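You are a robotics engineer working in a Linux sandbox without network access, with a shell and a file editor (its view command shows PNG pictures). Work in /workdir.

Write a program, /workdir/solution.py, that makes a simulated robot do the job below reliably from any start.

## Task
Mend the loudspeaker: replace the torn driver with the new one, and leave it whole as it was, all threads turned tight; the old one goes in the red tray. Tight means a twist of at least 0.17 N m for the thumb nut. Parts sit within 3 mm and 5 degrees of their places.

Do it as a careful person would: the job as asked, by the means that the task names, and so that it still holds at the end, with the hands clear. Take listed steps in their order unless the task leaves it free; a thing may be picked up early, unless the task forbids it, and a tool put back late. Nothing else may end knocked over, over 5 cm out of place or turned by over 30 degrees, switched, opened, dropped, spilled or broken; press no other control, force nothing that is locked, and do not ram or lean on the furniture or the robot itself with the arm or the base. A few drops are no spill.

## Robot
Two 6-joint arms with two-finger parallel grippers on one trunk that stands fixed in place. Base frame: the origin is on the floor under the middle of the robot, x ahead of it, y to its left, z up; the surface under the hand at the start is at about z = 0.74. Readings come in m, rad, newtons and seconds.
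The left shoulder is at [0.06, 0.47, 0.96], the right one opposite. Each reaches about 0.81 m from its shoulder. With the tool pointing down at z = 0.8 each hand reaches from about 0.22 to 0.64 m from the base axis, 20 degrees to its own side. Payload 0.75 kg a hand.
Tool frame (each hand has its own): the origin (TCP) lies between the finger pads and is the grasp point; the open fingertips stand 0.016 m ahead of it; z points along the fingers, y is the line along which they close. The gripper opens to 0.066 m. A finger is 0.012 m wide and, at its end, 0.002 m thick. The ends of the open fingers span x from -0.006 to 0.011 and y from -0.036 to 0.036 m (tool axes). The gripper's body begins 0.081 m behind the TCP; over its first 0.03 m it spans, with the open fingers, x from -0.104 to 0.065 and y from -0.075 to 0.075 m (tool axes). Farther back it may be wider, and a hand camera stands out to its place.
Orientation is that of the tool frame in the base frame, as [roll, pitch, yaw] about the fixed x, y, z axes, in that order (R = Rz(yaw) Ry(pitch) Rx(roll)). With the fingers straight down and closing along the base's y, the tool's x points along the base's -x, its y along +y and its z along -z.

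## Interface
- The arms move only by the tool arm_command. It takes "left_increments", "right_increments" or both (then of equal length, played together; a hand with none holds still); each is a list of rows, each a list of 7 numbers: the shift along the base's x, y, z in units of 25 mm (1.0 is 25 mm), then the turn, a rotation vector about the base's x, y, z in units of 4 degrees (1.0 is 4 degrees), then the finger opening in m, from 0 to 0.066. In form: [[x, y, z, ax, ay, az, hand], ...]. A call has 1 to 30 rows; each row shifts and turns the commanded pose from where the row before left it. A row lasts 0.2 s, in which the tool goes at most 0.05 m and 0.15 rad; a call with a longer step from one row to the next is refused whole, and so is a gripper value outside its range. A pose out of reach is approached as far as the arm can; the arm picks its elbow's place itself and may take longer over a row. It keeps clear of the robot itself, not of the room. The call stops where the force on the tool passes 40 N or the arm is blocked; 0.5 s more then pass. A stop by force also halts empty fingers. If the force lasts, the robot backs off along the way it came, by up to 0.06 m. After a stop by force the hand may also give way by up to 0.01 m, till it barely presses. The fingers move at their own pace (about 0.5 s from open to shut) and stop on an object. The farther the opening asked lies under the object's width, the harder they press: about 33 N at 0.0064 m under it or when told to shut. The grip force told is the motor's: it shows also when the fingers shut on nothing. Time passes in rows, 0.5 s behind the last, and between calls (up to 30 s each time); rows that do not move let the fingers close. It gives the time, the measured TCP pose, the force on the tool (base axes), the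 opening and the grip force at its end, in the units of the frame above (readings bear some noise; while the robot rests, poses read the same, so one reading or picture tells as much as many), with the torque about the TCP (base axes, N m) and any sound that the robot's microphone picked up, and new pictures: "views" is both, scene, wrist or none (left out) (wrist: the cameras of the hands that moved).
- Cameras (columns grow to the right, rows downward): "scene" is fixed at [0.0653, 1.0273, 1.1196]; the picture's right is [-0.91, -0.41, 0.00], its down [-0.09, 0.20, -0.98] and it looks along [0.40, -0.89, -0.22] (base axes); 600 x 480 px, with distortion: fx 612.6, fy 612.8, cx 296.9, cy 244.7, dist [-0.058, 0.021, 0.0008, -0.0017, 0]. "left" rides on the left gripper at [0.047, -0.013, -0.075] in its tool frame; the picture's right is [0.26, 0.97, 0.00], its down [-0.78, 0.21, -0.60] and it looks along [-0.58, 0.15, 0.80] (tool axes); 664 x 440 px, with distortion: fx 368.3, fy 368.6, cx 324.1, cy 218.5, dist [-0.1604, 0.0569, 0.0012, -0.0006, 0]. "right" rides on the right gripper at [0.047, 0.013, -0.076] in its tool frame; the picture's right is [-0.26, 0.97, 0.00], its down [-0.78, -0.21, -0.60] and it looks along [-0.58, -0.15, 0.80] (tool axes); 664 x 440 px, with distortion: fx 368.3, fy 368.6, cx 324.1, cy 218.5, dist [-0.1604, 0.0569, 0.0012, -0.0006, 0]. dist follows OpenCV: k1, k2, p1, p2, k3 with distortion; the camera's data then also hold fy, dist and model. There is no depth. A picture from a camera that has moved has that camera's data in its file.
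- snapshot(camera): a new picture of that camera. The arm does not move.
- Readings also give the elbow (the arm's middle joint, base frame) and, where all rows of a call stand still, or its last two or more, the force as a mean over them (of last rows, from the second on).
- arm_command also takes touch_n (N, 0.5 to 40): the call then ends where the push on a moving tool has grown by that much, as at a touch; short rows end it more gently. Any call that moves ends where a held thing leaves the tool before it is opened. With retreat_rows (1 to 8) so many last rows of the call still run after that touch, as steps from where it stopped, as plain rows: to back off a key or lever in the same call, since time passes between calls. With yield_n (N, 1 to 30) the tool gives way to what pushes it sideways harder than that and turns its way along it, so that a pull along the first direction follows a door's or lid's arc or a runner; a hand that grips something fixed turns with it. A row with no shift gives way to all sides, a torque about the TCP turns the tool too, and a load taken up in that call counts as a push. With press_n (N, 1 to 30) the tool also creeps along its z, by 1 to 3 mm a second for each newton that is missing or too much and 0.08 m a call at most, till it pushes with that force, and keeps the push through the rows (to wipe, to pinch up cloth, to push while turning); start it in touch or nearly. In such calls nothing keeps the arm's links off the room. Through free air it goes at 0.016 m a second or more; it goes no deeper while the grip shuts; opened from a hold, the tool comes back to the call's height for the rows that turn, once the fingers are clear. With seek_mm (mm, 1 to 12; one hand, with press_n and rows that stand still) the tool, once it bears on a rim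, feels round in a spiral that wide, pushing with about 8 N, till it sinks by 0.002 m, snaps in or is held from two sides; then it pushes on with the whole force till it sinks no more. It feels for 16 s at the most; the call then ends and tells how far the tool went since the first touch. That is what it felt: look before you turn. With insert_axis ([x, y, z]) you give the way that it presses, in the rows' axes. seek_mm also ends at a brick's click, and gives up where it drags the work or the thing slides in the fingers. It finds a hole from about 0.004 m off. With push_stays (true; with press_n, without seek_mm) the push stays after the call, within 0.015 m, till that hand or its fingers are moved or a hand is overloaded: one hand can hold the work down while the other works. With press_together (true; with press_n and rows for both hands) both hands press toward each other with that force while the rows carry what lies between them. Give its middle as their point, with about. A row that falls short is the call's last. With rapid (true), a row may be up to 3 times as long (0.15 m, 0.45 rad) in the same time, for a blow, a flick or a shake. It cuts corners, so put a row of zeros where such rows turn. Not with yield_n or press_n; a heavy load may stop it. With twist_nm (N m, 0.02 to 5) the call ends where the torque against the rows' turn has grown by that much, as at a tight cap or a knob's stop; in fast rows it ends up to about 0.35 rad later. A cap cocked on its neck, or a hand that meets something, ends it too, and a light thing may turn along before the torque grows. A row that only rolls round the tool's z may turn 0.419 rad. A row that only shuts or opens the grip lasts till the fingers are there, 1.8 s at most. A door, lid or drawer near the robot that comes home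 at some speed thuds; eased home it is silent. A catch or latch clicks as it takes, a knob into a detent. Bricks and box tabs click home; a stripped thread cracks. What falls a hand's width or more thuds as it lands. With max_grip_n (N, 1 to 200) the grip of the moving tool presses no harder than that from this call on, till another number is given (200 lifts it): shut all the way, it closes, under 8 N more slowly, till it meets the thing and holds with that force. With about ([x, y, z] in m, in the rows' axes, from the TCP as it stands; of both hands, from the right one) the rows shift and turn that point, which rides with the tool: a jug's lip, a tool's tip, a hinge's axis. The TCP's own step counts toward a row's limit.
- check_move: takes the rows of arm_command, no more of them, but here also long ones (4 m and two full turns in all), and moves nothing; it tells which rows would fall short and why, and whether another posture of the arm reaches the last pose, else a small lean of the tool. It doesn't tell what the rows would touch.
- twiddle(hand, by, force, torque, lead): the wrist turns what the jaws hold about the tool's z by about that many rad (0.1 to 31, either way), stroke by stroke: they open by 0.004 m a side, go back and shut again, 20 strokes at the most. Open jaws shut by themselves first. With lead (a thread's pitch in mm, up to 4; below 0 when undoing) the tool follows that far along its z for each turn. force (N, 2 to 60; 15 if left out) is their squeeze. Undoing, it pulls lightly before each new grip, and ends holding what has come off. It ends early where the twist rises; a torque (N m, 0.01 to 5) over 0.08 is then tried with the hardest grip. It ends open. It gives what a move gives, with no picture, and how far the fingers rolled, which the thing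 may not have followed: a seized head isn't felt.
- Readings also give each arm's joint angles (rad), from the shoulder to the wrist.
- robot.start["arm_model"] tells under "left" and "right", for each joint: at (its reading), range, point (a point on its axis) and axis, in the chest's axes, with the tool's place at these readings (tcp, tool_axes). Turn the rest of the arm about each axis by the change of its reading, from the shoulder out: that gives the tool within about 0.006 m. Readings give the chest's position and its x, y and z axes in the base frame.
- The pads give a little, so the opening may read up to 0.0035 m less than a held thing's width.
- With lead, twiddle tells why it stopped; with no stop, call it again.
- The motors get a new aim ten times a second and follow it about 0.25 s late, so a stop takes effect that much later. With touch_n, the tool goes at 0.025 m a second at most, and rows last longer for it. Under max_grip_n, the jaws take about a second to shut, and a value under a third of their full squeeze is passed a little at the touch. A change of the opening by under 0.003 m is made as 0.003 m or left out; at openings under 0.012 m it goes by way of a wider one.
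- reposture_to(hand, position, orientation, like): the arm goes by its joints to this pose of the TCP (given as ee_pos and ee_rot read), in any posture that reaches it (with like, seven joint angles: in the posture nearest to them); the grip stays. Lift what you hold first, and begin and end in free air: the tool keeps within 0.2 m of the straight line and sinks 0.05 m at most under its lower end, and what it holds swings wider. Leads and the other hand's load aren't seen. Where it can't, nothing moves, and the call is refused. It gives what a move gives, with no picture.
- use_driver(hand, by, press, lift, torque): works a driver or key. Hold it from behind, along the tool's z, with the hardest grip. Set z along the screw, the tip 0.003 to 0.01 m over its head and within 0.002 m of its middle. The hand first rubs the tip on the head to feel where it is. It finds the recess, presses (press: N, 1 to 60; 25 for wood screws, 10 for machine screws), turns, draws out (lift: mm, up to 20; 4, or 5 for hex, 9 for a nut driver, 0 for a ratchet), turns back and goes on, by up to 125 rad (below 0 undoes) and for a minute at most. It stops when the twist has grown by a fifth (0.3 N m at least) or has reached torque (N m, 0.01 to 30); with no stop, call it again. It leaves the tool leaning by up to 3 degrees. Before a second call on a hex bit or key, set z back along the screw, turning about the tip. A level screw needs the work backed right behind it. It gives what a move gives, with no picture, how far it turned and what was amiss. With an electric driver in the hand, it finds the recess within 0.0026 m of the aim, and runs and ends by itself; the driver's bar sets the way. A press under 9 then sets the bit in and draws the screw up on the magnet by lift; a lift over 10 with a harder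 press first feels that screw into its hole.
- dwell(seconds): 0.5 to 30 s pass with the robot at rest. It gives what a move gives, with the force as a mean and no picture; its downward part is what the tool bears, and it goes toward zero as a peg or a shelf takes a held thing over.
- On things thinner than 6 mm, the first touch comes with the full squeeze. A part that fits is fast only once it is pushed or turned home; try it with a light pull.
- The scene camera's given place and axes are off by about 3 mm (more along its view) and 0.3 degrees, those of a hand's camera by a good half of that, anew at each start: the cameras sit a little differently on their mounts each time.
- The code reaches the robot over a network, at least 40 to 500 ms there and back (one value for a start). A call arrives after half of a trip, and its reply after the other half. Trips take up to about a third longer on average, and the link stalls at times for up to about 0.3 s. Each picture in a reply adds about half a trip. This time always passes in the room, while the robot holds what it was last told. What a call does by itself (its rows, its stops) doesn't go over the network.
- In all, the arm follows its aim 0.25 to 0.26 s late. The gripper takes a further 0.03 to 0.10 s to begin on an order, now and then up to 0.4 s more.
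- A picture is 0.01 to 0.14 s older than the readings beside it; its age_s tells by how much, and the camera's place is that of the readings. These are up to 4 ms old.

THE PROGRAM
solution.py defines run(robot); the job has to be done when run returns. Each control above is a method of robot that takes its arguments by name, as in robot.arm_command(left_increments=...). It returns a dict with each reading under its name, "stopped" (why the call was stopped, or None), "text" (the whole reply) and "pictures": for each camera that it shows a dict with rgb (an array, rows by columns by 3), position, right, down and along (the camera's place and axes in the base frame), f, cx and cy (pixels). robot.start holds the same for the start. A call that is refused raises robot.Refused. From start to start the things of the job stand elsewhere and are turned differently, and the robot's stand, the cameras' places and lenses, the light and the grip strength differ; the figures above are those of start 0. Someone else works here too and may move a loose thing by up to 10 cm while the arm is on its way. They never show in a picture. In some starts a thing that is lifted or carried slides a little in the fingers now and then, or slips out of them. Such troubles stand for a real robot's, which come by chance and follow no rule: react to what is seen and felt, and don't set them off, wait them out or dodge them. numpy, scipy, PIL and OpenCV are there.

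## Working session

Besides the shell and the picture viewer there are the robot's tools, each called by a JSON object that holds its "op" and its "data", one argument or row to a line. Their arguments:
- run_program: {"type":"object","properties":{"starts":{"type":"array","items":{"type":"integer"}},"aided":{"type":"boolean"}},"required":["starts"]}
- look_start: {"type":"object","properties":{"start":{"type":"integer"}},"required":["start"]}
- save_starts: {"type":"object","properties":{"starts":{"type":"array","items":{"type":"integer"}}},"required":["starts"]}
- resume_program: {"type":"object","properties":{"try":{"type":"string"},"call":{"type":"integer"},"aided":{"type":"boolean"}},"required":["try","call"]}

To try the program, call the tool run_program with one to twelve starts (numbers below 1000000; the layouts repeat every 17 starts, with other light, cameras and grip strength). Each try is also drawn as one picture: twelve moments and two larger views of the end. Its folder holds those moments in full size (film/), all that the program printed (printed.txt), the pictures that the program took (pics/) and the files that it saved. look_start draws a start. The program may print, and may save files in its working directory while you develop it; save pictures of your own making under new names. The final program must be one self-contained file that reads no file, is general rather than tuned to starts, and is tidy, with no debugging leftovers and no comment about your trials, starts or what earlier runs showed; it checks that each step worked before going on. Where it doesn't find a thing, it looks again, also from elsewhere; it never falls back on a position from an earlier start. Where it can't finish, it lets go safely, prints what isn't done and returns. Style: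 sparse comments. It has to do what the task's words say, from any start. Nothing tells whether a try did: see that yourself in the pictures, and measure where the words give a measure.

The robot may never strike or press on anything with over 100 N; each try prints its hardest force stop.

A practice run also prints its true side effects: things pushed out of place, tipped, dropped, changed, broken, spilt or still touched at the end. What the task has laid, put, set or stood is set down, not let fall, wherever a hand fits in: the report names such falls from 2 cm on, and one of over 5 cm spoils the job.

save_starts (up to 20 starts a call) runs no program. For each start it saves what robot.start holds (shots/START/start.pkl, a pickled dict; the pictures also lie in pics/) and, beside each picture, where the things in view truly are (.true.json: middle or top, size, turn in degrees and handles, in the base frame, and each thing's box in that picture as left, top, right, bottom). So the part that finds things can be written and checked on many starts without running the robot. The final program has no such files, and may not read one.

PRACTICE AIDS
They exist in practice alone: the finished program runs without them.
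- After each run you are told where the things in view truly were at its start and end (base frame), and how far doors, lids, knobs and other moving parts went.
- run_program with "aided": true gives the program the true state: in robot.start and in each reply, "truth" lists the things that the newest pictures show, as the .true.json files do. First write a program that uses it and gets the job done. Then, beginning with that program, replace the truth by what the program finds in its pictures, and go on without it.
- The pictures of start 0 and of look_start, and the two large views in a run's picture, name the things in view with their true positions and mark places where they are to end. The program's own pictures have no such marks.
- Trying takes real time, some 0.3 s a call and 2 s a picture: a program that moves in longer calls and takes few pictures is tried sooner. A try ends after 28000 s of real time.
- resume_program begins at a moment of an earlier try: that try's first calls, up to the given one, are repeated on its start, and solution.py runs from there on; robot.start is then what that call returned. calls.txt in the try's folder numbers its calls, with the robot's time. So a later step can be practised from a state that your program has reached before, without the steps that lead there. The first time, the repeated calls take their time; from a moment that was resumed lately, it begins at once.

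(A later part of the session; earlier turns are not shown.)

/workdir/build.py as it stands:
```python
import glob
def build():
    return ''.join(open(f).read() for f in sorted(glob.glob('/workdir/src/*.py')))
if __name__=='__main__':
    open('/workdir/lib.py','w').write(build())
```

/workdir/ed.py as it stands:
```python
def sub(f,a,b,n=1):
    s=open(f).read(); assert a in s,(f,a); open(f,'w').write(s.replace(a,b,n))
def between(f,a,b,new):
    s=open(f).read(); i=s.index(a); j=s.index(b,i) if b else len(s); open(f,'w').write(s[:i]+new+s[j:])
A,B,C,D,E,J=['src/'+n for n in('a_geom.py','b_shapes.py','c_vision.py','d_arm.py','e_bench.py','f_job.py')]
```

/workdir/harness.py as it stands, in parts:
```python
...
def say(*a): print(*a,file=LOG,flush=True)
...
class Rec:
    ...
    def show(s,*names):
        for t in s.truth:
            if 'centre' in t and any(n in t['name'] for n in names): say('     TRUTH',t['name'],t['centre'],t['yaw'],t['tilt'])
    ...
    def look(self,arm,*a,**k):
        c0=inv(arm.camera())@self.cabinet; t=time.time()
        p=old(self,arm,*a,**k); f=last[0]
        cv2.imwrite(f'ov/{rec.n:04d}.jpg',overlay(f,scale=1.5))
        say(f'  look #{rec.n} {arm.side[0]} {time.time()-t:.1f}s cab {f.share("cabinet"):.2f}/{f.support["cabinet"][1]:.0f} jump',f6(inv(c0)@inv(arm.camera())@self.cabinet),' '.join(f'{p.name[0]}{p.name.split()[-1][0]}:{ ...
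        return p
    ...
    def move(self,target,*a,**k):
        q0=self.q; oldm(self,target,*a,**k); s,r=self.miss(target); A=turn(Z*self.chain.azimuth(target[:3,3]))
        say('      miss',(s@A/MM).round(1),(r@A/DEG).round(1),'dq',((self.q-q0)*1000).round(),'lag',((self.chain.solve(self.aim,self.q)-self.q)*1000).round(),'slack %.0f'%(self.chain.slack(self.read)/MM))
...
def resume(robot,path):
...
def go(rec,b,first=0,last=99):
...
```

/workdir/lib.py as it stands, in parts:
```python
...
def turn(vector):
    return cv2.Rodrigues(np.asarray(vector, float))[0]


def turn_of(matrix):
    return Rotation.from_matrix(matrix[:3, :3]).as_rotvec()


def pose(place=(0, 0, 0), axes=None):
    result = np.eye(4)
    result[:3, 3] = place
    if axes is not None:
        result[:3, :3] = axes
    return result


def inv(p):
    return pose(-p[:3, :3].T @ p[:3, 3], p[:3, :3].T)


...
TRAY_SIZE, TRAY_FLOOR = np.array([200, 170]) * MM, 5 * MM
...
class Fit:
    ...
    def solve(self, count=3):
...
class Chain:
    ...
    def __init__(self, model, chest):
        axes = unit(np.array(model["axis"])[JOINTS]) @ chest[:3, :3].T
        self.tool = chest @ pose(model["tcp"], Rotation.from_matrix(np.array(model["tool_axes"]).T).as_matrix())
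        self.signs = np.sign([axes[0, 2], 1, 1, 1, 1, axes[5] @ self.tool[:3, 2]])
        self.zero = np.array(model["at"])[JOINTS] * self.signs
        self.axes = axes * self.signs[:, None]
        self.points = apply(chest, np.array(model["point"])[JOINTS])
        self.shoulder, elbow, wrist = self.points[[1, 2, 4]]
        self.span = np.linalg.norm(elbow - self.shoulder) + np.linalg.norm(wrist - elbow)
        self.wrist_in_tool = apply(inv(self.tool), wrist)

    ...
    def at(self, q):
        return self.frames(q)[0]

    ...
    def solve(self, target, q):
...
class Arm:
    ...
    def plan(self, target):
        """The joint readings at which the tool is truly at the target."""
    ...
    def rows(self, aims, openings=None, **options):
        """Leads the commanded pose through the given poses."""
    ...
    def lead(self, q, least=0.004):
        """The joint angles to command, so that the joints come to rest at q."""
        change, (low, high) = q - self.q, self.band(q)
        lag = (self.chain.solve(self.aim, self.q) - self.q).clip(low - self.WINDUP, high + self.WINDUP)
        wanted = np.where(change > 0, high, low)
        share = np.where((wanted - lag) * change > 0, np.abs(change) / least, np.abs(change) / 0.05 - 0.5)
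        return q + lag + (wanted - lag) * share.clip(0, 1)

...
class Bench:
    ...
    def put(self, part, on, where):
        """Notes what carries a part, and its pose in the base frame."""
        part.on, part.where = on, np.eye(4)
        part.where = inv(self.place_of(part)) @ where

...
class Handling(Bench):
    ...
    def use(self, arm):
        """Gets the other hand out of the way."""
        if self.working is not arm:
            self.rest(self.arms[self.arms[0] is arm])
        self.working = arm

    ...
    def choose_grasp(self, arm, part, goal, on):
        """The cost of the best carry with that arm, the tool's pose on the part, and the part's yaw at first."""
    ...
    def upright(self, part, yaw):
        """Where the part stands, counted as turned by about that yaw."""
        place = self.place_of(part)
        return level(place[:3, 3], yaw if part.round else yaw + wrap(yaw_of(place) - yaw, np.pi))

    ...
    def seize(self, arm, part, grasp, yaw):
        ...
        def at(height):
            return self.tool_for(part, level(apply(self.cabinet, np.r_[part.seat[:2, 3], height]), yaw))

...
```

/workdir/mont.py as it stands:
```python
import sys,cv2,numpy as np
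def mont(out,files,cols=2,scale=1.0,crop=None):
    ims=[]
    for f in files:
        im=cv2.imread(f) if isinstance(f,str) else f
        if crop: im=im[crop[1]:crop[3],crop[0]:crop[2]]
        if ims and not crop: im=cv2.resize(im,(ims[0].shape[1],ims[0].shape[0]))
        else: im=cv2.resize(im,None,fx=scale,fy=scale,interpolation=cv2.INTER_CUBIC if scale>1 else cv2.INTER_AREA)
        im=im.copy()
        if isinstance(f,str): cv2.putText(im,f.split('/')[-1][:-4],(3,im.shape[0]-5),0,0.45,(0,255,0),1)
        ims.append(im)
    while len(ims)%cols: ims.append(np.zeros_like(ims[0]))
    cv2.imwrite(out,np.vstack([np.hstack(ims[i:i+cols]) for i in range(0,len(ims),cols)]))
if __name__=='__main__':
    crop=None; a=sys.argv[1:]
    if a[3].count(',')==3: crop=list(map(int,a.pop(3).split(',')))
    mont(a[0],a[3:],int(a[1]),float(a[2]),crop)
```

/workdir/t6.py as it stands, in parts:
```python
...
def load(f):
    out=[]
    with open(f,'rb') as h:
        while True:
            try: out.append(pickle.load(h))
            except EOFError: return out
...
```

```bash
cd /workdir; for s in 0 2; do echo START $s; awk '/===== 5 discard/{f=1} f' runs/024_start$s/log.txt | grep -v "seek" | sed 's/arm_ //' | cut -c1-230 | head -60; done
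```

```text
START 0
===== 5 discard torn driver
--- grasp torn driver left cost 12 lean 10 rel -50 heading -50 gap 14.7 slack 45 0.1s
  #147 t284 repo r n1 d[0 0 0] r0  -> [ 267.  -398.7 1021.5] F[2.9 0.9 2.1] T[-0.05, 0.13, -0.03] w26.7 g0
  #148 t288 l n14 d[ 141.9 -403.5  -89.4] r34  -> [410.1  -1.6 921.2] F[-3.3  4.1 -0.6] T[-0.03, -0.04, 0.02] w36.3 g0
      miss [ 0.6 -0.   2.4] [-0.1  0.  -0.4] dq [ -613.  1215. -1280.   -16.  -109.   -61.] lag [ -1.  -2. -28.   1.   7.   4.] slack 34
  look #149 l 2.1s cab 0.83/204 jump [ 0.10 -0.03  0.01 |  -0.27   0.16  -0.12] rn:0.75/120 td:0.71/619
    sink from [  0.   -0.6 -56.1]
  #150 t290 l n6 d[ -1.5   1.6 -55.5] r1  -> [409.   -1.9 870.6] F[-1.2  1.6  0.5] T[-0.05, -0.07, 0.01] w32.2 g0
      miss [1.3 0.9 3.2] [ 0.1 -0.   0.2] dq [   0.   32.  112.    6. -142.   15.] lag [ -0.   0. -19.  -1.  11.   1.] slack 46
  #151 t291 l n1 d[ 3.1 -2.2 -3.2] r1  -> [410.   -2.4 864.1] F[-3.3  3.4 -1.1] T[0.04, 0.07, -0.01] w32.2 g0
      corr [ 0.1 -0.   0.2  1.   0.9 -3.8] > [-0.  -0.1 -0.2  0.1  0.4  2.7] cmd [  0.   7.   0.  -6. -22.  -8.] got [-0. 13. -2. -4. -9. -9.] lag [  0.  -5. -17.  -4.  -2.   1.]
    sink True [0.2 0.4 1.2]
  #152 t292 l n2 d[0. 0. 0.] r0  -> [410.6  -2.8 864.1] F[-1.4  2.5  2.1] T[0.06, 0.2, -0.02] w20.3 g33
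  #153 t294 l n10 d[ 0.  -0.  87.8] r3  -> [409.3  -2.1 899.8] F[ 10.2 -14.8  -5.8] T[0.03, 0.07, -0.02] w20.3 g33
      miss [ 1.9  0.8 22.5] [ 0.2 -2.   0. ] dq [   0.   -1. -123.    4.  159.    3.] lag [  0. -89. -25.  -5.   9.   3.] slack 33
  look #154 l 2.4s cab 0.80/158 jump [ 0.12 -0.07 -0.38 |  -0.61   0.21   0.00] rn:0.77/115 rs:0.80/47 td:0.65/757 
      held torn driver [-6.70 13.20 -48.92 |   3.64  -0.01  12.68] in cab [ 5.03  3.74 -0.23 |  -0.93   0.80  35.99]
  #155 t296 l n2 d[-0.8  2.8 -4. ] r4  -> [408.5  -1.  864.3] F[-0.4 -1.1 -3. ] T[0.0, 0.05, 0.05] w20.3 g33 stops so far: 1 stopped in row 2 (left hand): the arm was blocked; the commanded pose is now the measured one
PRINT Trying again, as the left arm fell short: stopped in row 2 (left hand): the arm was blocked; the commanded pose is now the measured one
  #156 t299 l n10 d[-0.7  1.  84.7] r7  -> [408.2  -0.6 864.3] F[-0.8 -0.1 -2.4] T[0.03, 0.09, 0.01] w20.3 g33 stops so far: 2 stopped in row 9 (left hand): the arm was blocked; the commanded pose is now the measured one
RECOVER torn driver held [ 3.56  2.49  0.47 | 407.20   2.16 850.81]
     TRUTH new driver [0.364, -0.266, 0.774] -99.0 0
     TRUTH torn driver [0.408, 0.001, 0.836] -90.0 0
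     TRUTH loudspeaker cabinet [0.409, 0.0, 0.816] -90.0 0
PRINT Trying again, as the left arm fell short: stopped in row 9 (left hand): the arm was blocked; the commanded pose is now the measured one
  #157 t301 l n10 d[-0.7  0.9 84.7] r7  -> [407.9  -0.2 864.3] F[ 0.1  0.1 -3.5] T[-0.01, 0.0, -0.01] w20.3 g33 stops so far: 3 stopped in row 10 (left hand): the arm was blocked; the commanded pose is now the measured one
RECOVER torn driver held [ 3.44  2.54  0.55 | 406.89   2.52 850.80]
     TRUTH new driver [0.364, -0.266, 0.774] -99.0 0
     TRUTH torn driver [0.408, 0.001, 0.836] -90.0 0
     TRUTH loudspeaker cabinet [0.409, 0.0, 0.816] -90.0 0
PRINT Trying again, as the left arm fell short: stopped in row 10 (left hand): the arm was blocked; the commanded pose is now the measured one
  #158 t303 l n10 d[-0.7  0.9 84.7] r7  -> [407.5   1.1 864.8] F[-0.1 -0.8 -3. ] T[-0.03, 0.03, -0.01] w20.3 g33 stops so far: 4 stopped in row 10 (left hand): the arm was blocked; the commanded pose is now the measured one
RECOVER torn driver held [ 3.56  2.49  0.81 | 406.51   3.84 851.32]
     TRUTH new driver [0.364, -0.266, 0.774] -99.0 0
     TRUTH torn driver [0.407, 0.003, 0.837] -90.0 0
     TRUTH loudspeaker cabinet [0.408, 0.001, 0.816] -90.0 0
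PRINT TROUBLE in 5 discard torn driver the left arm fell short: stopped in row 10 (left hand): the arm was blocked; the commanded pose is now the measured one
     TRUTH new driver [0.364, -0.266, 0.774] -99.0 0
     TRUTH spacer sleeve [0.339, 0.031, 0.861] -76.0 0
     TRUTH spacer sleeve [0.341, -0.028, 0.861] -75.0 0
     TRUTH speaker guard [0.37, -0.476, 0.749] -91.0 0
     TRUTH thumb nut [0.358, 0.07, 0.857] -52.0 0
     TRUTH thumb nut [0.355, -0.068, 0.857] 123.0 0
     TRUTH torn driver [0.407, 0.003, 0.837] -90.0 0
     TRUTH loudspeaker cabinet [0.408, 0.001, 0.816] -90.0 0
START 2
===== 5 discard torn driver
--- grasp torn driver left cost 10 lean 10 rel -50 heading -50 gap 14.6 slack 48 0.1s
  #156 t368 repo r n1 d[0 0 0] r0  -> [ 260.9 -399.3 1020.9] F[1.4 0.9 1. ] T[-0.08, 0.05, 0.0] w26.7 g0
  #157 t372 l n14 d[ 148.9 -390.9  -89.6] r34  -> [413.8   3.1 920.2] F[-4.   4.3  0.3] T[-0.01, -0.04, 0.04] w35.7 g0
      miss [-0.8  1.8  4.7] [-0.   0.1 -0.3] dq [ -600.  1216. -1261.   -10.  -123.   -36.] lag [  2.  -9. -24.  -1.  12.   4.] slack 36
  look #158 l 2.2s cab 0.78/227 jump [-0.14 -0.07  0.01 |  -0.66  -0.09   0.02] rn:0.73/125 td:0.67/658
    sink from [  0.4   1.5 -54. ]
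  #159 t375 l n6 d[ -0.    2.4 -54.4] r1  -> [416.    1.4 872.9] F[ 0.1 -0.5  1.4] T[0.12, 0.01, 0.03] w31.5 g0
      miss [-2.9  1.2  2. ] [-0.1  0.  -0.1] dq [   1.   44.   78.    1. -122.    4.] lag [  5. -21.  22.   4. -11.   9.] slack 45
  #160 t376 l n1 d[ -2.6   7.  -14. ] r3  -> [413.1   9.3 859.3] F[-0.8  1.1  0.9] T[-0.06, -0.02, 0.03] w31.5 g0
      corr [-0.1  0.  -0.1 -3.1  1.2 -4. ] > [-0.3 -2.7  0.3  5.5 -1.6  9.4] cmd [  0.  22.   0. -13.  26.   0.] got [ 4. 18.  6. -2. 24. 12.] lag [  1. -17.  15.  -7.  -9.  -3.]
    sink True [ 1.9 -5.1  6.9]
  #161 t378 l n1 d[ 1.4 -7.4 20.4] r3  -> [412.7   7.1 860.7] F[ 2.8 -3.7 -1.1] T[0.0, -0.04, -0.02] w31.5 g0
      corr [-0.3 -2.7  0.3  5.1 -1.6  6.9] > [ 0.2 -1.9  0.3  3.5  0.3  5.6] cmd [  0. -34.   0.  19. -19.   0.] got [ -0.  -7.   9.   8. -17.   1.] lag [  1. -44.   6.   4. -12.  -3.]
  #162 t379 l n1 d[ 2.  -2.4  5.9] r1  -> [414.6   3.8 867.8] F[ 4.9 -4.9 -0.9] T[0.09, 0.01, 0.0] w31.5 g0
      corr [ 0.2 -1.9  0.3  3.5  0.3  5.6] > [ 0.3 -0.5  0.2 -0.5  0.9 -1.4] cmd [  0.  -9.   0.   0. -13.  -3.] got [ -0. -12.   1.   2. -15.  -2.] lag [  1. -42.   5.   2. -10.  -4.]
  #163 t380 l n2 d[0. 0. 0.] r0  -> [414.4   3.8 868. ] F[ 3.8 -4.8  0.1] T[0.07, -0.07, 0.0] w20.4 g33
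  #164 t383 l n9 d[ 0.5  0.1 73.5] r2  -> [414.1   5.2 925.8] F[-0.1 -0.8 -7.3] T[-0.02, -0.07, 0.05] w20.4 g34
      miss [ 1.3 -0.1  0.5] [ 0.2 -0.1 -0. ] dq [   3.  -41. -120.    4.  163.    3.] lag [  1. -50. -29.  -1.   4.  -1.] slack 34
  look #165 l 2.5s cab 0.68/93 jump [-0.02 -0.06 -0.10 |  -0.32  -0.15  -0.20] rn:0.72/71 td:0.63/836 
      held torn driver [-4.09  8.35 -49.46 |   3.87   1.02  15.22] in cab [-0.40 -0.00 -0.45 |   0.43   1.97  58.43]
  #166 t386 l n4 d[-40.3   2.1  41.5] r1  -> [378.3   4.9 972.7] F[ 1.6 -2.9 -4.7] T[-0.09, -0.02, 0.01] w20.4 g33
      miss [ 1.9 -0.9  0.9] [-0.1 -0.6  0.1] dq [-55. -93.  10. -15. 100. -61.] lag [ -4. -55.  -7.  -3.  -7.  -7.] slack 35
  #167 t389 l n10 d[-19.5 295.6 -17.8] r17  -> [357.4 297.6 975.2] F[ 2.6 -2.8 -4. ] T[0.06, 0.07, 0.0] w20.4 g33
      miss [-2.3  1.3 -2.5] [-0.1  0.5 -0.1] dq [ 471. -785. 1134.   34. -368.  208.] lag [  7. -36.  -1.   5.  -2.  11.] slack 233
  look #168 l 2.5s cab 0.62/73 jump [-0.14 -0.15  0.15 |   4.07   0.08   1.88] ln:0.77/28 td:0.63/820 rt:0.07/141 
      held torn driver [-3.64  8.65 -46.90 |   4.56   0.97  20.22] in cab [-0.25 -0.04 12.71 | -59.40 296.09 102.90]
  #170 t393 l n6 d[   6.8    1.2 -147.7] r5  -> [364.  300.6 838.5] F[ 0.2  0.7 -2.1] T[0.05, 0.05, -0.03] w20.4 g33
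      miss [-4.2 -0.5 -2.9] [-0.   0.5 -0. ] dq [  -2.  262.  215.   -9. -483.  -46.] lag [-1. -8.  4. -4. -8. -8.] slack 287
    sink from [ -4.    1.6 -22.9]
  #171 t395 l n3 d[ -1.7   0.8 -15.8] r1  -> [362.6 301.3 822.5] F[ 0.8  0.3 -2.6] T[0.01, 0.06, -0.05] w20.4 g33
      miss [0.1 0.1 0.2] [ 0.1 -0.  -0.4] dq [ -1.  42.  12.   3. -46.  -5.] lag [-2. -8.  3. -6. -6. -3.] slack 290
  #172 t396 l n1 d[-1.4  0.8 -4.1] r1  -> [361.3 302.4 817.9] F[ 0.6  0.4 -3.2] T[0.02, -0.09, -0.04] w20.4 g33
  #173 t397 l n1 d[-1.7  0.9 -4.6] r1  -> [360.7 302.9 815.9] F[-2.3  1.8  4.2] T[-0.06, -0.01, 0.0] w20.4 g33
  #174 t398 l n1 d[-1.5  0.8 -4. ] r1  -> [360.6 303.2 815.4] F[-2.1  2.2 15. ] T[-0.01, 0.25, -0.05] w20.4 g33
    sink False [ 0.3 -0.9  0.2]
  #175 t400 l n3 d[ 6.9 -2.8 10.4] r2  -> [360.2 302.8 815.6] F[-0.6  0.4 -0.8] T[-0.03, -0.06, 0.04] w32.4 g0
  #176 t402 l n5 d[ 0.6 -2.  45.3] r1  -> [361.5 300.2 855.8] F[ 0.3  0.4 -2.7] T[-0.01, -0.11, -0.01] w32.4 g0
      miss [-2.9  0.2 -0.4] [ 0.   0.1 -0.3] dq [ -1. -99. -43.  -1. 141.  -7.] lag [  4. -30.  -6.   5.   1.  11.] slack 279
  look #177 l 2.0s cab 0.76/4 jump [ 0.00  0.00  0.00 |   0.00   0.00  -0.00] td:0.71/673 rt:0.53/277
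  #178 t406 l n7 d[-1.8 -1.9 76.7] r1  -> [361.4 297.3 931.4] F[ 0.3  0.5 -2. ] T[-0.06, -0.07, 0.01] w32.4 g0
      miss [-1.9  0.3  0. ] [0.  0.2 0.3] dq [  -0. -146. -118.    1.  262.    5.] lag [  4. -29. -11.   3.   7.   4.] slack 250
     TRUTH new driver [0.422, -0.264, 0.774] 80.0 0
     TRUTH torn driver [0.359, 0.301, 0.779] -75.0 0
     TRUTH red tray [0.361, 0.296, 0.754] -100.0 0
     TRUTH loudspeaker cabinet [0.414, 0.004, 0.816] -91.0 0
=== CHECKPOINT 5 at call 179, wall 582 {'reposture_to': 19, 'arm_command': 444, 'snapshot': 84}
===== 6 put_on new driver
--- grasp new driver right cost 20 lean 14 rel 30 heading 20 gap 20.0 slack 231 0.2s
  #180 t409 repo l n1 d[0 0 0] r0  -> [ 269.9  390.4 1021.1] F[ 2.8 -0.7  0.9] T[0.01, -0.07, -0.01] w32.4 g0
  #181 t411 r n8 d[163.4 130.1 -47.3] r14  -> [ 419.1 -271.7  967.7] F[-1.1 -1.3 -0.6] T[-0.04, 0.09, -0.01] w35.7 g0
      miss [ 1.  -0.5  1.6] [-0.1 -0.3 -0.1] dq [ 214.  542. -354.  -45. -418.  174.] lag [  2.  -6. -18.  -7.  -3.   6.] slack 183
  look #182 r 1.9s cab 0.66/90 jump [-0.03  0.05 -0.24 |   0.30  -0.49  -0.05] nd:0.82/258
  #183 t414 r n5 d[  -0.8   -1.7 -137.6] r2  -> [ 422.7 -271.3  836.2] F[1.  0.  2.3] T[-0.06, 0.1, -0.03] w35.7 g0
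      miss [-1.3 -0.1 -0.3] [ 0.   0.2 -0.1] dq [   7.  218.  192.  -31. -417.   46.] lag [ 2. -6.  0. -5. -0.  6.] slack 226
  look #184 r 1.7s cab 0.80/10 jump [-0.00 -0.00 -0.00 |  -0.00  -0.00   0.00] nd:0.73/827
    sink from [  0.6   0.4 -36.2]
  #185 t417 r n4 d[  4.    1.2 -27.9] r0  -> [ 425.9 -269.8  808.9] F[-0.4 -0.2  1.1] T[0.0, 0.08, 0.01] w31.8 g0
      miss [-0.  -0.7 -0.2] [0.2 0.2 0.3] dq [  3.  71.   2. -18. -73.  27.] lag [ -2.  -4.  -2.   4.  -0. -10.] slack 227
  #186 t418 r n1 d[-1.3 -0.7 -4. ] r1  -> [ 424.9 -270.   805.2] F[-0.8 -0.5  0.3] T[0.04, -0.02, 0.03] w31.8 g0
```

```bash
cd /workdir; grep "CHECKPOINT 4" runs/024_start{0,1,3,5,6,7,9}/log.txt | cut -c1-80; for s in 1 5 7; do echo START $s; awk '/===== 5 discard/{f=1} f' runs/024_start$s/log.txt | grep -v "seek" | sed 's/arm_ //' | cut -c1-200 | awk '/g3[0-9]/{g=1} /--- grasp/{print} g' | head -14; done; cat viz.py | head -40
```

```text
runs/024_start0/log.txt:=== CHECKPOINT 4 at call 145, wall 438 {'reposture_to': 
runs/024_start1/log.txt:=== CHECKPOINT 4 at call 135, wall 449 {'reposture_to': 
runs/024_start3/log.txt:=== CHECKPOINT 4 at call 183, wall 620 {'reposture_to': 
runs/024_start5/log.txt:=== CHECKPOINT 4 at call 144, wall 433 {'reposture_to': 
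runs/024_start6/log.txt:=== CHECKPOINT 4 at call 149, wall 445 {'reposture_to': 
runs/024_start7/log.txt:=== CHECKPOINT 4 at call 139, wall 461 {'reposture_to': 
runs/024_start9/log.txt:=== CHECKPOINT 4 at call 142, wall 449 {'reposture_to': 
START 1
--- grasp torn driver left cost 32 lean 32 rel -30 heading -29 gap 11.7 slack 47 0.1s
  #143 t282 l n2 d[0. 0. 0.] r0  -> [458.8 -42.4 860.4] F[-1.7  2.6  0.9] T[-0.02, 0.3, -0.06] w20.3 g33
  #144 t284 l n11 d[-0.4 -1.9 90.6] r3  -> [455.9 -42.5 890.1] F[  7.4 -10.7  -8.1] T[-0.06, -0.05, -0.02] w20.3 g33
      miss [ 2.5  1.  28.7] [-0.1 -2.7  0.2] dq [  -1.   -5. -107.   42.  151.   67.] lag [   0. -102.  -10.   -2.   -6.   -3.] slack 34
  look #145 l 3.0s cab 0.69/167 jump [-0.08 -0.08 -0.05 |  -0.95   0.66   0.30] rn:0.78/51 td:0.56/846 nd:0.74/88 
      held torn driver [-8.20 31.24 -29.01 |   2.73  -0.01  12.76] in cab [ 2.71  1.77  0.02 |  -0.69   0.48  29.61]
  #146 t286 l n2 d[0.4 2.1 4. ] r1  -> [456.3 -41.9 884.3] F[ 11.6 -17.7  -8.6] T[0.02, 0.03, -0.01] w20.3 g33
      miss [ 2.1  0.2 34.6] [-0.1 -2.8 -0.2] dq [  1.  -1.  22.  -6. -26. -15.] lag [   1. -124.    2.   -4.   -8.    1.] slack 37
  look #147 l 2.6s cab 0.67/188 jump [-0.07 -0.07 -0.05 |   0.13  -0.02  -0.07] rn:0.76/54 td:0.56/848 nd:0.79/56 
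      held torn driver [-8.18 31.25 -28.98 |   2.71  -0.01  12.83] in cab [ 2.37  1.72  0.31 |  -0.50   0.84  23.92]
  #148 t288 l n2 d[-0.4  1.3 -3.8] r1  -> [456.3 -41.9 884.7] F[ 13.1 -19.7  -8.3] T[0.05, 0.05, 0.04] w20.3 g33
      miss [ 2.2  0.2 34.1] [-0.  -2.9 -0.2] dq [ 0. -0. -1.  0.  1.  0.] lag [   2. -125.   14.   -6.  -14.    4.] slack 37
  look #149 l 2.0s cab 0.68/187 jump [-0.02  0.00  0.04 |   0.21   0.08   0.07] rn:0.74/54 td:0.56/849 nd:0.79/56 
      held torn driver [-8.21 31.26 -29.03 |   2.71  -0.01  12.82] in cab [ 2.41  1.72  0.33 |  -0.71   0.75  24.27]
START 5
--- grasp torn driver left cost 23 lean 22 rel -40 heading -40 gap 6.6 slack 47 0.1s
  #151 t297 l n2 d[0. 0. 0.] r0  -> [410.1 -44.9 861.7] F[-2.3  3.8  1.7] T[0.07, 0.12, -0.07] w20.1 g33
  #152 t300 l n10 d[-0.7 -1.  89.9] r3  -> [408.5 -43.2 892.4] F[  7.5 -11.2 -10.5] T[-0.05, -0.11, -0.03] w20.1 g33
      miss [ 2.9 -0.3 27.9] [ 0.1 -2.6  0.6] dq [   2.   -1. -113.   20.  155.   38.] lag [ -2. -96. -23.  -5.   5. -11.] slack 33
  look #153 l 2.5s cab 0.64/163 jump [-0.11 -0.08  0.63 |   0.10   1.95   0.43] rn:0.63/142 rs:0.78/6 td:0.56/866 
      held torn driver [-8.10 21.72 -40.40 |   2.12   0.31  12.64] in cab [ 3.38  2.29 -0.20 |  -1.08   0.74  30.48]
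  #154 t301 l n2 d[-1.   1.  -2.3] r1  -> [408.4 -42.9 879.3] F[ 15.7 -23.5  -7.1] T[-0.09, 0.04, -0.06] w20.1 g33
      miss [ 3.2 -0.4 40.8] [ 0.1 -3.5 -0.4] dq [  0.  -1.  47.  -2. -56.  -7.] lag [  -3. -127.   -0.   -7.   -3.   -5.] slack 38
  look #155 l 3.0s cab 0.69/208 jump [ 0.07 -0.00 -0.01 |  -0.58   0.03  -0.05] rn:0.69/117 rs:0.80/47 td:0.54/854 
      held torn driver [-8.12 21.64 -40.48 |   2.14   0.31  12.61] in cab [ 2.79  1.95 -0.13 |  -0.66   0.92  17.57]
  #156 t303 l n2 d[-1.6  2.  -2.2] r1  -> [408.3 -42.6 878.5] F[ 17.8 -26.6  -7. ] T[-0.07, -0.07, 0.08] w20.1 g33
      miss [ 3.4 -0.5 41.5] [-0.1 -3.3  0. ] dq [-0. -3.  8. -1. -7.  7.] lag [  -4. -124.   -5.   -6.   15.    4.] slack 38
  look #157 l 2.0s cab 0.68/200 jump [ 0.00 -0.05  0.03 |   0.02   0.20   0.24] rn:0.70/114 rs:0.80/51 td:0.54/843 
      held torn driver [-7.52 20.36 -40.76 |   2.14   0.29  12.73] in cab [ 1.82  0.86 -0.44 |  -0.72   0.99  16.44]
START 7
--- grasp torn driver left cost 11 lean 10 rel -50 heading -50 gap 14.6 slack 46 0.1s
  #150 t324 l n2 d[0. 0. 0.] r0  -> [406.1  -5.2 861.4] F[-0.9  1.   1.3] T[-0.05, 0.05, -0.01] w20.2 g33
  #151 t327 l n10 d[ 0.8 -1.6 87.2] r3  -> [404.8  -5.  901.9] F[ 5.4 -7.  -6.5] T[-0.07, -0.05, 0.0] w20.2 g33
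      miss [ 1.5  1.  17.8] [ 0.1 -1.8  0.1] dq [  -1.   -5. -131.    4.  167.    4.] lag [  1. -86. -17.  -3.   0.  -0.] slack 31
  look #152 l 2.1s cab 0.80/134 jump [-0.04 -0.14 -0.44 |  -1.17   0.35  -0.13] rn:0.71/96 rs:0.82/44 td:0.62/820 
      held torn driver [-5.92 12.34 -48.59 |   1.44   0.15  12.54] in cab [ 4.95  3.40 -0.72 |  -0.14   0.28  40.74]
  #153 t329 l n2 d[-0.7  2.3 -3.9] r4  -> [403.5  -3.5 862.4] F[ 0.8 -2.1 -4.9] T[0.03, -0.07, 0.14] w20.2 g33 stops so far: 1 stopped in row 2 (left hand): the arm was blocked; the commanded pose is 
PRINT Trying again, as the left arm fell short: stopped in row 2 (left hand): the arm was blocked; the commanded pose is now the measured one
  #154 t332 l n10 d[-0.3  0.7 84.2] r7  -> [402.7  -2.8 862.6] F[ 0.1 -1.6 -3. ] T[0.0, 0.02, -0.01] w20.2 g33 stops so far: 2 stopped in row 9 (left hand): the arm was blocked; the commanded pose is 
RECOVER torn driver held [ 3.88  2.77  0.29 | 404.37   3.51 851.90]
     TRUTH new driver [0.403, -0.27, 0.774] 21.0 0
     TRUTH torn driver [0.407, 0.002, 0.837] -91.0 0
     TRUTH loudspeaker cabinet [0.408, 0.001, 0.816] -91.0 0
PRINT Trying again, as the left arm fell short: stopped in row 9 (left hand): the arm was blocked; the commanded pose is now the measured one
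from lib import *
import pickle
from mont import mont
np.set_printoptions(suppress=True,linewidth=200,precision=3)
def overlay(fit,k=0,scale=2,gamma=0.6,crop=None):
    pic,cam,_=fit.views[k]
    im=(255*(pic.rgb[:,:,::-1]/255.)**gamma).astype(np.uint8); 
    cs,_=cv2.findContours(pic.covered,cv2.RETR_LIST,cv2.CHAIN_APPROX_NONE); im=im.copy(); cv2.drawContours(im,cs,-1,(255,100,0),1)
    im=cv2.resize(im,None,fx=scale,fy=scale,interpolation=cv2.INTER_CUBIC)
    for c,n,o in fit.outlines():
        if o.picture is not pic: continue
        o.search(3); m,a=o.misses(fit.between(c,n),1.0)
        for (u,v),g in zip(o.pixels,a):
            cv2.circle(im,(int(((u+.5)*scale-.5)*16),int(((v+.5)*scale-.5)*16)),12 if scale<3 else 18,(0,255,0) if g>0.25 else (0,0,255),-1,cv2.LINE_AA,4)
    if crop: im=im[int(crop[1]*scale):int(crop[3]*scale),int(crop[0]*scale):int(crop[2]*scale)]
    return im
def tool(r,h): return pose(r[h+'_ee_pos'],Rotation.from_euler('xyz',r[h+'_ee_rot']).as_matrix())
def f6(T): v=six_of(T); return '[%5.2f %5.2f %5.2f | %6.2f %6.2f %6.2f]'%(*(v[:3]/DEG),*(v[3:]/MM))
def heat(views,curve,A,B,occl=True):
    """views: (pic, part_in_camera, occluders); curve(a,b)->(points,tangents) in mm"""
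    H=np.zeros((len(B),len(A))); N=H.copy()
    pts=[[curve(a,b) for a in A] for b in B]
    P=np.array([[c[0] for c in row] for row in pts])*MM; Tn=np.array([[c[1] for c in row] for row in pts])
    sh=P.shape[:3]; P=P.reshape(-1,3); Tn=Tn.reshape(-1,3)
    for pic,T,oc in views:
        Pc=apply(T,P); px=pic.project(Pc); n=unit(pic.project(Pc+Tn@T[:3,:3].T*1e-4)-px)[:,::-1]*[1,-1]
        ok=pic.shows(Pc)
        for s,w in oc:
            l=inv(w); ok[ok]=~s.hides(l[:3,3],apply(l,Pc[ok]))
        def smp(q): 
            q=q.reshape(sh[0]*sh[1],sh[2],2); return pic.sample(pic.soft,q)
        g=(np.sqrt(((smp(px+.5*n)-smp(px-.5*n))**2).mean(2))/(smp(px+2*n)+smp(px-2*n)).mean(2)*2).reshape(-1); g=g/(g+.15)
        H+=(g*ok).reshape(sh).sum(2); N+=ok.reshape(sh).sum(2)
    return H/(N+0.02*N.max()+1e-9)
def peaks(H,A,B,n=10):
    from scipy.ndimage import maximum_filter,gaussian_filter
    H=gaussian_filter(H,0.7); m=(H==maximum_filter(H,5)); idx=sorted(zip(-H[m],*np.nonzero(m)))[:n]
    return ' '.join('(%.1f,%.1f:%.2f)'%(A[j],B[i],-v) for v,i,j in sorted(idx,key=lambda t:t[2]))
def ring(r,z,x=0,y=0,n=40):
    a=np.linspace(0,2*np.pi,n,endpoint=False)+.03; return np.c_[x+r*np.cos(a),y+r*np.sin(a),z+0*a],np.c_[-np.sin(a),np.cos(a),0*a]
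```

View /workdir/runs/024_start0/ov/0154.jpg

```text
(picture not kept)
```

```bash
cd /workdir; python3 build.py; cat > solution.py <<'EOF'
import sys; sys.path.insert(0,'/workdir')
from harness import *
def run(robot):
    rec,b=resume(robot,'024_start0/ck_4.pkl'); part=b.torn
    arm=b.arms[0]; b.use(arm)
    goal=pose(np.r_[b.tray.where[:2, 3], b.table_height + TRAY_FLOOR + part.foot])
    c,grasp,yaw=b.choose_grasp(arm,part,goal,'table')
    b.seize(arm,part,grasp,yaw)
    def st(tag):
        say(tag,'q',(arm.q*1000).round(),'raw',arm.reply['left_joint angles'],'lag',((arm.chain.solve(arm.aim,arm.q)-arm.q)*1000).round())
    st('gripped')
    qa=arm.chain.solve(arm.aim,arm.q)
    try:
        for i in range(12):
            qa[1]-=0.008; arm.rows([arm.chain.at(qa)]*2); st('shoulder')
    except Trouble as t: say(t)
    b.put(part,arm,b.upright(part,yaw)); b.look(arm); rec.show('torn','cab')
EOF
head -5 runs/024_start0/calls.txt; sed -n 143,148p runs/024_start0/calls.txt | cut -c1-150
```

```text
1 7.9 s reposture_to
2 8.7 s reposture_to
3 10.9 s arm_command
4 10.9 s snapshot
5 12.5 s arm_command
143 278.8 s arm_command
144 280.8 s arm_command
145 280.8 s snapshot
146 281.3 s snapshot
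147 284.3 s reposture_to
148 287.6 s arm_command
```

{"op": "resume_program", "data": {
  "try": "024_start0",
  "call": 145,
  "aided": true
}}

```text
start 0: the program ran to its end; ended at 304 s after 20 calls; force stops 0; side effects: mo torn is still touched; picture: runs/025_start0/film.png
truly, at the start (base frame, m): new driver middle [0.364, -0.266, 0.774], turned -99.0 degrees; spacer sleeve middle [0.41, 0.067, 0.865], turned -90.0 degrees; spacer sleeve middle [0.41, -0.067, 0.865], turned -90.0 degrees; speaker guard middle [0.41, 0.0, 0.885], turned -90.0 degrees; thumb nut middle [0.41, 0.067, 0.888], turned -90.0 degrees; thumb nut middle [0.41, -0.067, 0.888], turned -90.0 degrees; torn driver middle [0.41, 0.0, 0.836], turned -90.0 degrees; red tray top [0.393, 0.32, 0.745], turned -109.0 degrees; loudspeaker cabinet middle [0.41, 0.0, 0.816], turned -90.0 degrees; red tray middle [0.393, 0.32, 0.754], turned -109.0 degrees; loudspeaker leaflet middle [0.637, 0.403, 0.873], turned -90.0 degrees
truly, at the end (base frame, m): new driver middle [0.364, -0.266, 0.774], turned -99.0 degrees; spacer sleeve middle [0.34, 0.029, 0.861], turned -76.0 degrees; spacer sleeve middle [0.342, -0.03, 0.861], turned -75.0 degrees; speaker guard middle [0.37, -0.476, 0.749], turned -91.0 degrees; thumb nut middle [0.359, 0.068, 0.857], turned -52.0 degrees; thumb nut middle [0.357, -0.07, 0.857], turned 123.0 degrees; torn driver middle [0.411, -0.002, 0.863], turned -91.0 degrees; red tray top [0.393, 0.32, 0.745], turned -109.0 degrees; loudspeaker cabinet middle [0.41, -0.001, 0.816], turned -90.0 degrees; fittings tray middle [0.375, -0.1, 0.578], turned -90.0 degrees; red tray middle [0.393, 0.32, 0.754], turned -109.0 degrees; valve tray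 middle [0.375, 0.195, 0.579], turned -90.0 degrees
```

```bash
cd /workdir; cat runs/025_start0/log.txt | sed 's/arm_ //' | cut -c1-220
```

```text
  #146 t283 repo r n1 d[0 0 0] r0  -> [ 267.6 -398.7 1021.1] F[1.9 0.4 0.7] T[-0.06, 0.08, 0.03] w26.7 g0
--- grasp torn driver left cost 12 lean 10 rel -50 heading -50 gap 14.7 slack 45 0.1s
  #147 t286 l n14 d[ 141.9 -403.5  -89.4] r34  -> [409.5  -1.6 920.4] F[-2.5  4.1 -0.8] T[-0.05, -0.06, -0.01] w36.3 g0
      miss [0.9 0.5 3.2] [-0.   0.1 -0.7] dq [ -614.  1211. -1270.   -15.  -117.   -66.] lag [ -0.   1. -37.  -0.  15.  10.] slack 35
  look #148 l 1.9s cab 0.83/208 jump [ 0.09  0.05  0.00 |  -0.49   0.25  -0.25] rn:0.75/120 td:0.71/625
    sink from [  0.5  -0.4 -55.5]
  #149 t289 l n6 d[ -1.3   2.2 -57.1] r1  -> [408.6  -1.5 869.7] F[-0.9  0.8  1.2] T[0.06, 0.01, -0.02] w32.2 g0
      miss [1.8 0.9 4. ] [-0.1 -0.3  0.5] dq [  -1.   39.   98.    1. -127.   13.] lag [  2.  -0. -15.   0.   4.   2.] slack 46
  #150 t290 l n1 d[ 2.9 -1.4 -2.7] r1  -> [410.6  -3.1 864.5] F[ 0.8 -0.5  0.7] T[0.1, 0.09, 0.01] w32.2 g0
      corr [-0.1 -0.3  0.5  1.5  0.9 -3. ] > [-0.1  0.2 -0.3 -1.1  0.3  2.2] cmd [  0.   6.   0.  -8. -17. -16.] got [  0.   9.   3.  -3. -20. -16.] lag [  2.  -3. -17.  -4.   7.   2.]
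    sink True [-0.6  1.2  0.7]
  #151 t290 l n1 d[-0.7  0.9 -0.2] r0  -> [411.2  -1.9 864.4] F[-2.1  2.4  0.4] T[-0.04, 0.0, -0.01] w32.2 g0
      corr [-0.1  0.2 -0.3 -1.3  0.3  0.7] > [-0.5  0.1 -0.1 -0.7 -1.   0.8] cmd [ 0. -0.  0. -0.  6.  6.] got [-0. -1.  1. -7.  2.  2.] lag [  2.  -3. -19.   3.  12.   6.]
  #152 t292 l n2 d[0. 0. 0.] r0  -> [410.8  -1.8 864. ] F[-2.7  3.8  0.8] T[-0.13, -0.1, 0.03] w20.3 g33
gripped q [-935.  810.  973.  -10. 1177.  -50.] raw [0.934, 0.81, 0.0, 0.972, -0.01, 1.176, 0.051] lag [  2.  -8. -10.   1.   1.   8.]
  #153 t293 l n2 d[ 0.4 -0.6  4.7] r0  -> [410.9  -1.9 864. ] F[0.1 0.1 3.7] T[-0.02, 0.1, 0.03] w20.3 g33
shoulder q [-935.  809.  975.  -10. 1174.  -50.] raw [0.934, 0.81, 0.0, 0.974, -0.01, 1.173, 0.051] lag [  2. -14. -12.   1.   4.   8.]
  #154 t294 l n2 d[ 0.4 -0.5  4.7] r0  -> [410.9  -1.9 864. ] F[ 2.1 -3.3  2.6] T[0.16, 0.19, 0.07] w20.3 g34
shoulder q [-934.  807.  979.   -9. 1170.  -50.] raw [0.934, 0.808, 0.0, 0.977, -0.01, 1.169, 0.051] lag [  1. -21. -16.   1.   8.   7.]
  #155 t295 l n2 d[ 0.4 -0.5  4.7] r0  -> [410.1  -1.5 864.1] F[ 2.4 -2.1 -3.2] T[0.04, 0.03, 0.0] w20.3 g33
shoulder q [-935.  808.  975.  -10. 1178.  -46.] raw [0.935, 0.808, 0.0, 0.977, -0.01, 1.175, 0.045] lag [  2. -30. -12.   2.  -0.   4.]
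  #156 t296 l n2 d[ 0.3 -0.5  4.7] r0  -> [410.1  -1.7 864.2] F[ 2.7 -4.1 -4.5] T[0.05, 0.03, 0.01] w20.3 g33
shoulder q [-935.  807.  977.   -8. 1175.  -45.] raw [0.935, 0.808, 0.0, 0.977, -0.009, 1.175, 0.045] lag [  2. -37. -14.  -1.   3.   3.]
  #157 t297 l n2 d[ 0.3 -0.4  4.7] r0  -> [409.7  -1.4 864.6] F[ 0.2 -1.3 -5.8] T[-0.09, -0.04, 0.04] w20.3 g33
shoulder q [-935.  806.  977.   -8. 1178.  -47.] raw [0.934, 0.808, 0.0, 0.977, -0.007, 1.178, 0.045] lag [  2. -44. -14.  -0.  -0.   5.]
  #158 t298 l n2 d[ 0.3 -0.4  4.8] r0  -> [409.8  -1.4 865. ] F[ 1.1 -2.5 -6.3] T[-0.15, -0.07, -0.01] w20.3 g33
shoulder q [-935.  806.  976.   -7. 1179.  -46.] raw [0.935, 0.806, 0.0, 0.976, -0.007, 1.18, 0.045] lag [  2. -52. -13.  -2.  -1.   4.]
  #159 t298 l n2 d[ 0.3 -0.4  4.8] r0  -> [410.2  -2.  869.6] F[ 2.8 -4.2 -6.5] T[-0.09, 0.03, 0.02] w20.3 g33
shoulder q [-935.  798.  977.   -7. 1179.  -45.] raw [0.935, 0.799, 0.0, 0.976, -0.007, 1.18, 0.047] lag [  2. -52. -13.  -1.  -1.   3.]
  #160 t300 l n2 d[ 0.3 -0.3  4.8] r0  -> [410.8  -2.5 875.6] F[ 2.9 -4.9 -5.9] T[-0.06, 0.03, 0.04] w20.3 g33
shoulder q [-935.  788.  977.   -9. 1179.  -50.] raw [0.935, 0.789, 0.0, 0.976, -0.007, 1.178, 0.049] lag [  2. -49. -14.  -0.  -1.   8.]
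  #161 t300 l n2 d[ 0.2 -0.3  4.8] r0  -> [410.7  -3.  879. ] F[ 2.2 -4.8 -6.1] T[-0.06, -0.02, 0.05] w20.3 g32
shoulder q [-935.  780.  981.   -7. 1176.  -52.] raw [0.935, 0.782, 0.0, 0.977, -0.007, 1.178, 0.051] lag [  2. -50. -17.  -1.   2.   9.]
  #162 t301 l n2 d[ 0.2 -0.3  4.8] r0  -> [410.5  -3.  883.2] F[ 2.1 -4.7 -6.1] T[-0.08, -0.07, 0.06] w20.3 g33
shoulder q [-935.  772.  981.   -7. 1179.  -47.] raw [0.935, 0.773, 0.0, 0.979, -0.007, 1.18, 0.049] lag [  2. -50. -18.  -2.  -1.   5.]
  #163 t302 l n2 d[ 0.2 -0.2  4.8] r0  -> [410.8  -2.8 888.6] F[ 2.6 -4.8 -5.2] T[0.03, 0.05, 0.06] w20.3 g33
shoulder q [-934.  760.  988.   -6. 1175.  -52.] raw [0.934, 0.761, 0.0, 0.986, -0.007, 1.176, 0.052] lag [  1. -45. -25.  -2.   3.  10.]
  #164 t303 l n2 d[ 0.2 -0.2  4.8] r0  -> [410.6  -2.6 890.3] F[-0.2 -1.3 -6.3] T[-0.07, -0.03, 0.06] w20.3 g33
shoulder q [-934.  760.  980.   -6. 1186.  -46.] raw [0.934, 0.761, 0.0, 0.981, -0.005, 1.185, 0.047] lag [  1. -54. -17.  -3.  -8.   4.]
  look #165 l 1.6s cab 0.66/203 jump [ 0.08 -0.11 -0.08 |   0.24   0.04  -0.05] rn:0.73/132 rs:0.82/53 td:0.22/581 
      held torn driver [-4.95 10.90 -49.76 |   9.38  -0.01  38.26] in cab [-0.08  0.10  0.52 |  -0.04  -0.18   0.17]
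     TRUTH torn driver [0.411, -0.002, 0.862] -91.0 2
     TRUTH loudspeaker cabinet [0.41, -0.001, 0.816] -90.0 0
```

```bash
cd /workdir; cat >> harness.py <<'EOF'
def resume_any(robot,pattern):
    import glob
    def off(p):
        n,b=pickle.load(open(p,'rb'))
        return max(np.abs(a.read[:3,3]-robot.start[a.side+'_ee_pos']).max() for a in b.arms)+abs(max(a.reply['time_s'] for a in b.arms)-robot.start['time_s'])*1e-4
    best=min(glob.glob('/workdir/runs/'+pattern),key=off); say('resume',best)
    return resume(robot,best[len('/workdir/runs/'):])
EOF
python3 - <<'EOF'
from ed import *
between(D,'    def move(self, target','    def rolled',
'''    def move(self, target, opening=None, pace=0.025):
        """One straight move. Its first row takes up the friction, so that all joints start together."""
        if opening is not None:
            self.opening = opening
        q = self.plan(target)
        last = self.lead(q)
        first = self.q + last - q
        start, end = self.chain.at(first), self.chain.at(last)
        shift, spin = end[:3, 3] - start[:3, 3], turn_of(inv(start) @ end)
        rolled = np.abs(last - first)[[0, 3, 5]].sum()
        wide = rolled > 1.5
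        count = int(np.ceil(max(np.linalg.norm(shift) / pace, (wide * rolled + np.linalg.norm(spin)) / 0.13, 1)))
        aims = [pose(start[:3, 3] + t * shift,
                     self.chain.at(first + t * (last - first))[:3, :3] if wide else start[:3, :3] @ turn(t * spin))
                for t in np.linspace(0, 1, count + 1)]
        self.rows(aims + [end])

''')
EOF
python3 build.py; cat > solution.py <<'EOF'
import sys; sys.path.insert(0,'/workdir')
from harness import *
def run(robot):
    rec,b=resume_any(robot,'024_start*/ck_4.pkl')
    go(rec,b,5,5)
EOF
```

```text
(no output)
```

{"op": "resume_program", "data": {
  "try": "024_start0",
  "call": 145,
  "aided": true
}}

```text
start 0: the program ran to its end; ended at 317 s after 27 calls; force stops 0; side effects: none; picture: runs/026_start0/film.png
truly, at the start (base frame, m): new driver middle [0.364, -0.266, 0.774], turned -99.0 degrees; spacer sleeve middle [0.41, 0.067, 0.865], turned -90.0 degrees; spacer sleeve middle [0.41, -0.067, 0.865], turned -90.0 degrees; speaker guard middle [0.41, 0.0, 0.885], turned -90.0 degrees; thumb nut middle [0.41, 0.067, 0.888], turned -90.0 degrees; thumb nut middle [0.41, -0.067, 0.888], turned -90.0 degrees; torn driver middle [0.41, 0.0, 0.836], turned -90.0 degrees; red tray top [0.393, 0.32, 0.745], turned -109.0 degrees; loudspeaker cabinet middle [0.41, 0.0, 0.816], turned -90.0 degrees; red tray middle [0.393, 0.32, 0.754], turned -109.0 degrees; loudspeaker leaflet middle [0.637, 0.403, 0.873], turned -90.0 degrees
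truly, at the end (base frame, m): new driver middle [0.364, -0.266, 0.774], turned -99.0 degrees; spacer sleeve middle [0.34, 0.029, 0.861], turned -76.0 degrees; spacer sleeve middle [0.342, -0.03, 0.861], turned -75.0 degrees; speaker guard middle [0.37, -0.476, 0.749], turned -91.0 degrees; thumb nut middle [0.359, 0.068, 0.857], turned -52.0 degrees; thumb nut middle [0.357, -0.07, 0.857], turned 123.0 degrees; torn driver middle [0.401, 0.303, 0.779], turned -60.0 degrees; red tray top [0.393, 0.32, 0.745], turned -109.0 degrees; red tray middle [0.393, 0.32, 0.754], turned -109.0 degrees; loudspeaker leaflet middle [0.637, 0.403, 0.873], turned -90.0 degrees
DONE
```

{"op": "resume_program", "data": {
  "try": "024_start1",
  "call": 135,
  "aided": true
}}

```text
start 1: the program ran to its end; ended at 334 s after 49 calls; force stops 0; side effects: mo torn is still touched; picture: runs/027_start1/film.png
truly, at the start (base frame, m): new driver middle [0.432, -0.281, 0.774], turned -102.0 degrees; spacer sleeve middle [0.46, 0.017, 0.865], turned -90.0 degrees; spacer sleeve middle [0.46, -0.117, 0.865], turned -90.0 degrees; speaker guard middle [0.46, -0.05, 0.885], turned -90.0 degrees; thumb nut middle [0.46, 0.017, 0.888], turned -90.0 degrees; thumb nut middle [0.46, -0.117, 0.888], turned -90.0 degrees; torn driver middle [0.46, -0.05, 0.836], turned -90.0 degrees; red tray top [0.409, 0.248, 0.745], turned -99.0 degrees; loudspeaker cabinet middle [0.46, -0.05, 0.816], turned -90.0 degrees; red tray middle [0.409, 0.248, 0.754], turned -99.0 degrees
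truly, at the end (base frame, m): new driver middle [0.432, -0.281, 0.774], turned -102.0 degrees; spacer sleeve middle [0.383, -0.014, 0.861], turned -103.0 degrees; spacer sleeve middle [0.387, -0.071, 0.861], turned -90.0 degrees; speaker guard middle [0.424, -0.517, 0.749], turned -105.0 degrees; thumb nut middle [0.403, 0.023, 0.857], turned 135.0 degrees; thumb nut middle [0.402, -0.111, 0.857], turned 135.0 degrees; torn driver middle [0.452, -0.04, 0.866], turned -90.0 degrees; red tray top [0.409, 0.248, 0.745], turned -99.0 degrees; loudspeaker cabinet middle [0.453, -0.041, 0.816], turned -89.0 degrees; red tray middle [0.409, 0.248, 0.754], turned -99.0 degrees; fittings tray middle [0.425, -0.15, 0.578], turned -90.0 degrees; valve tray middle [0.425, 0.145, 0.579], turned -90.0 degrees
Trying again, as the torn driver would not come free
Trying again, as the torn driver would not come free
Trying again, as the torn driver would not come free
TROUBLE in 5 discard torn driver the torn driver would not come free
```

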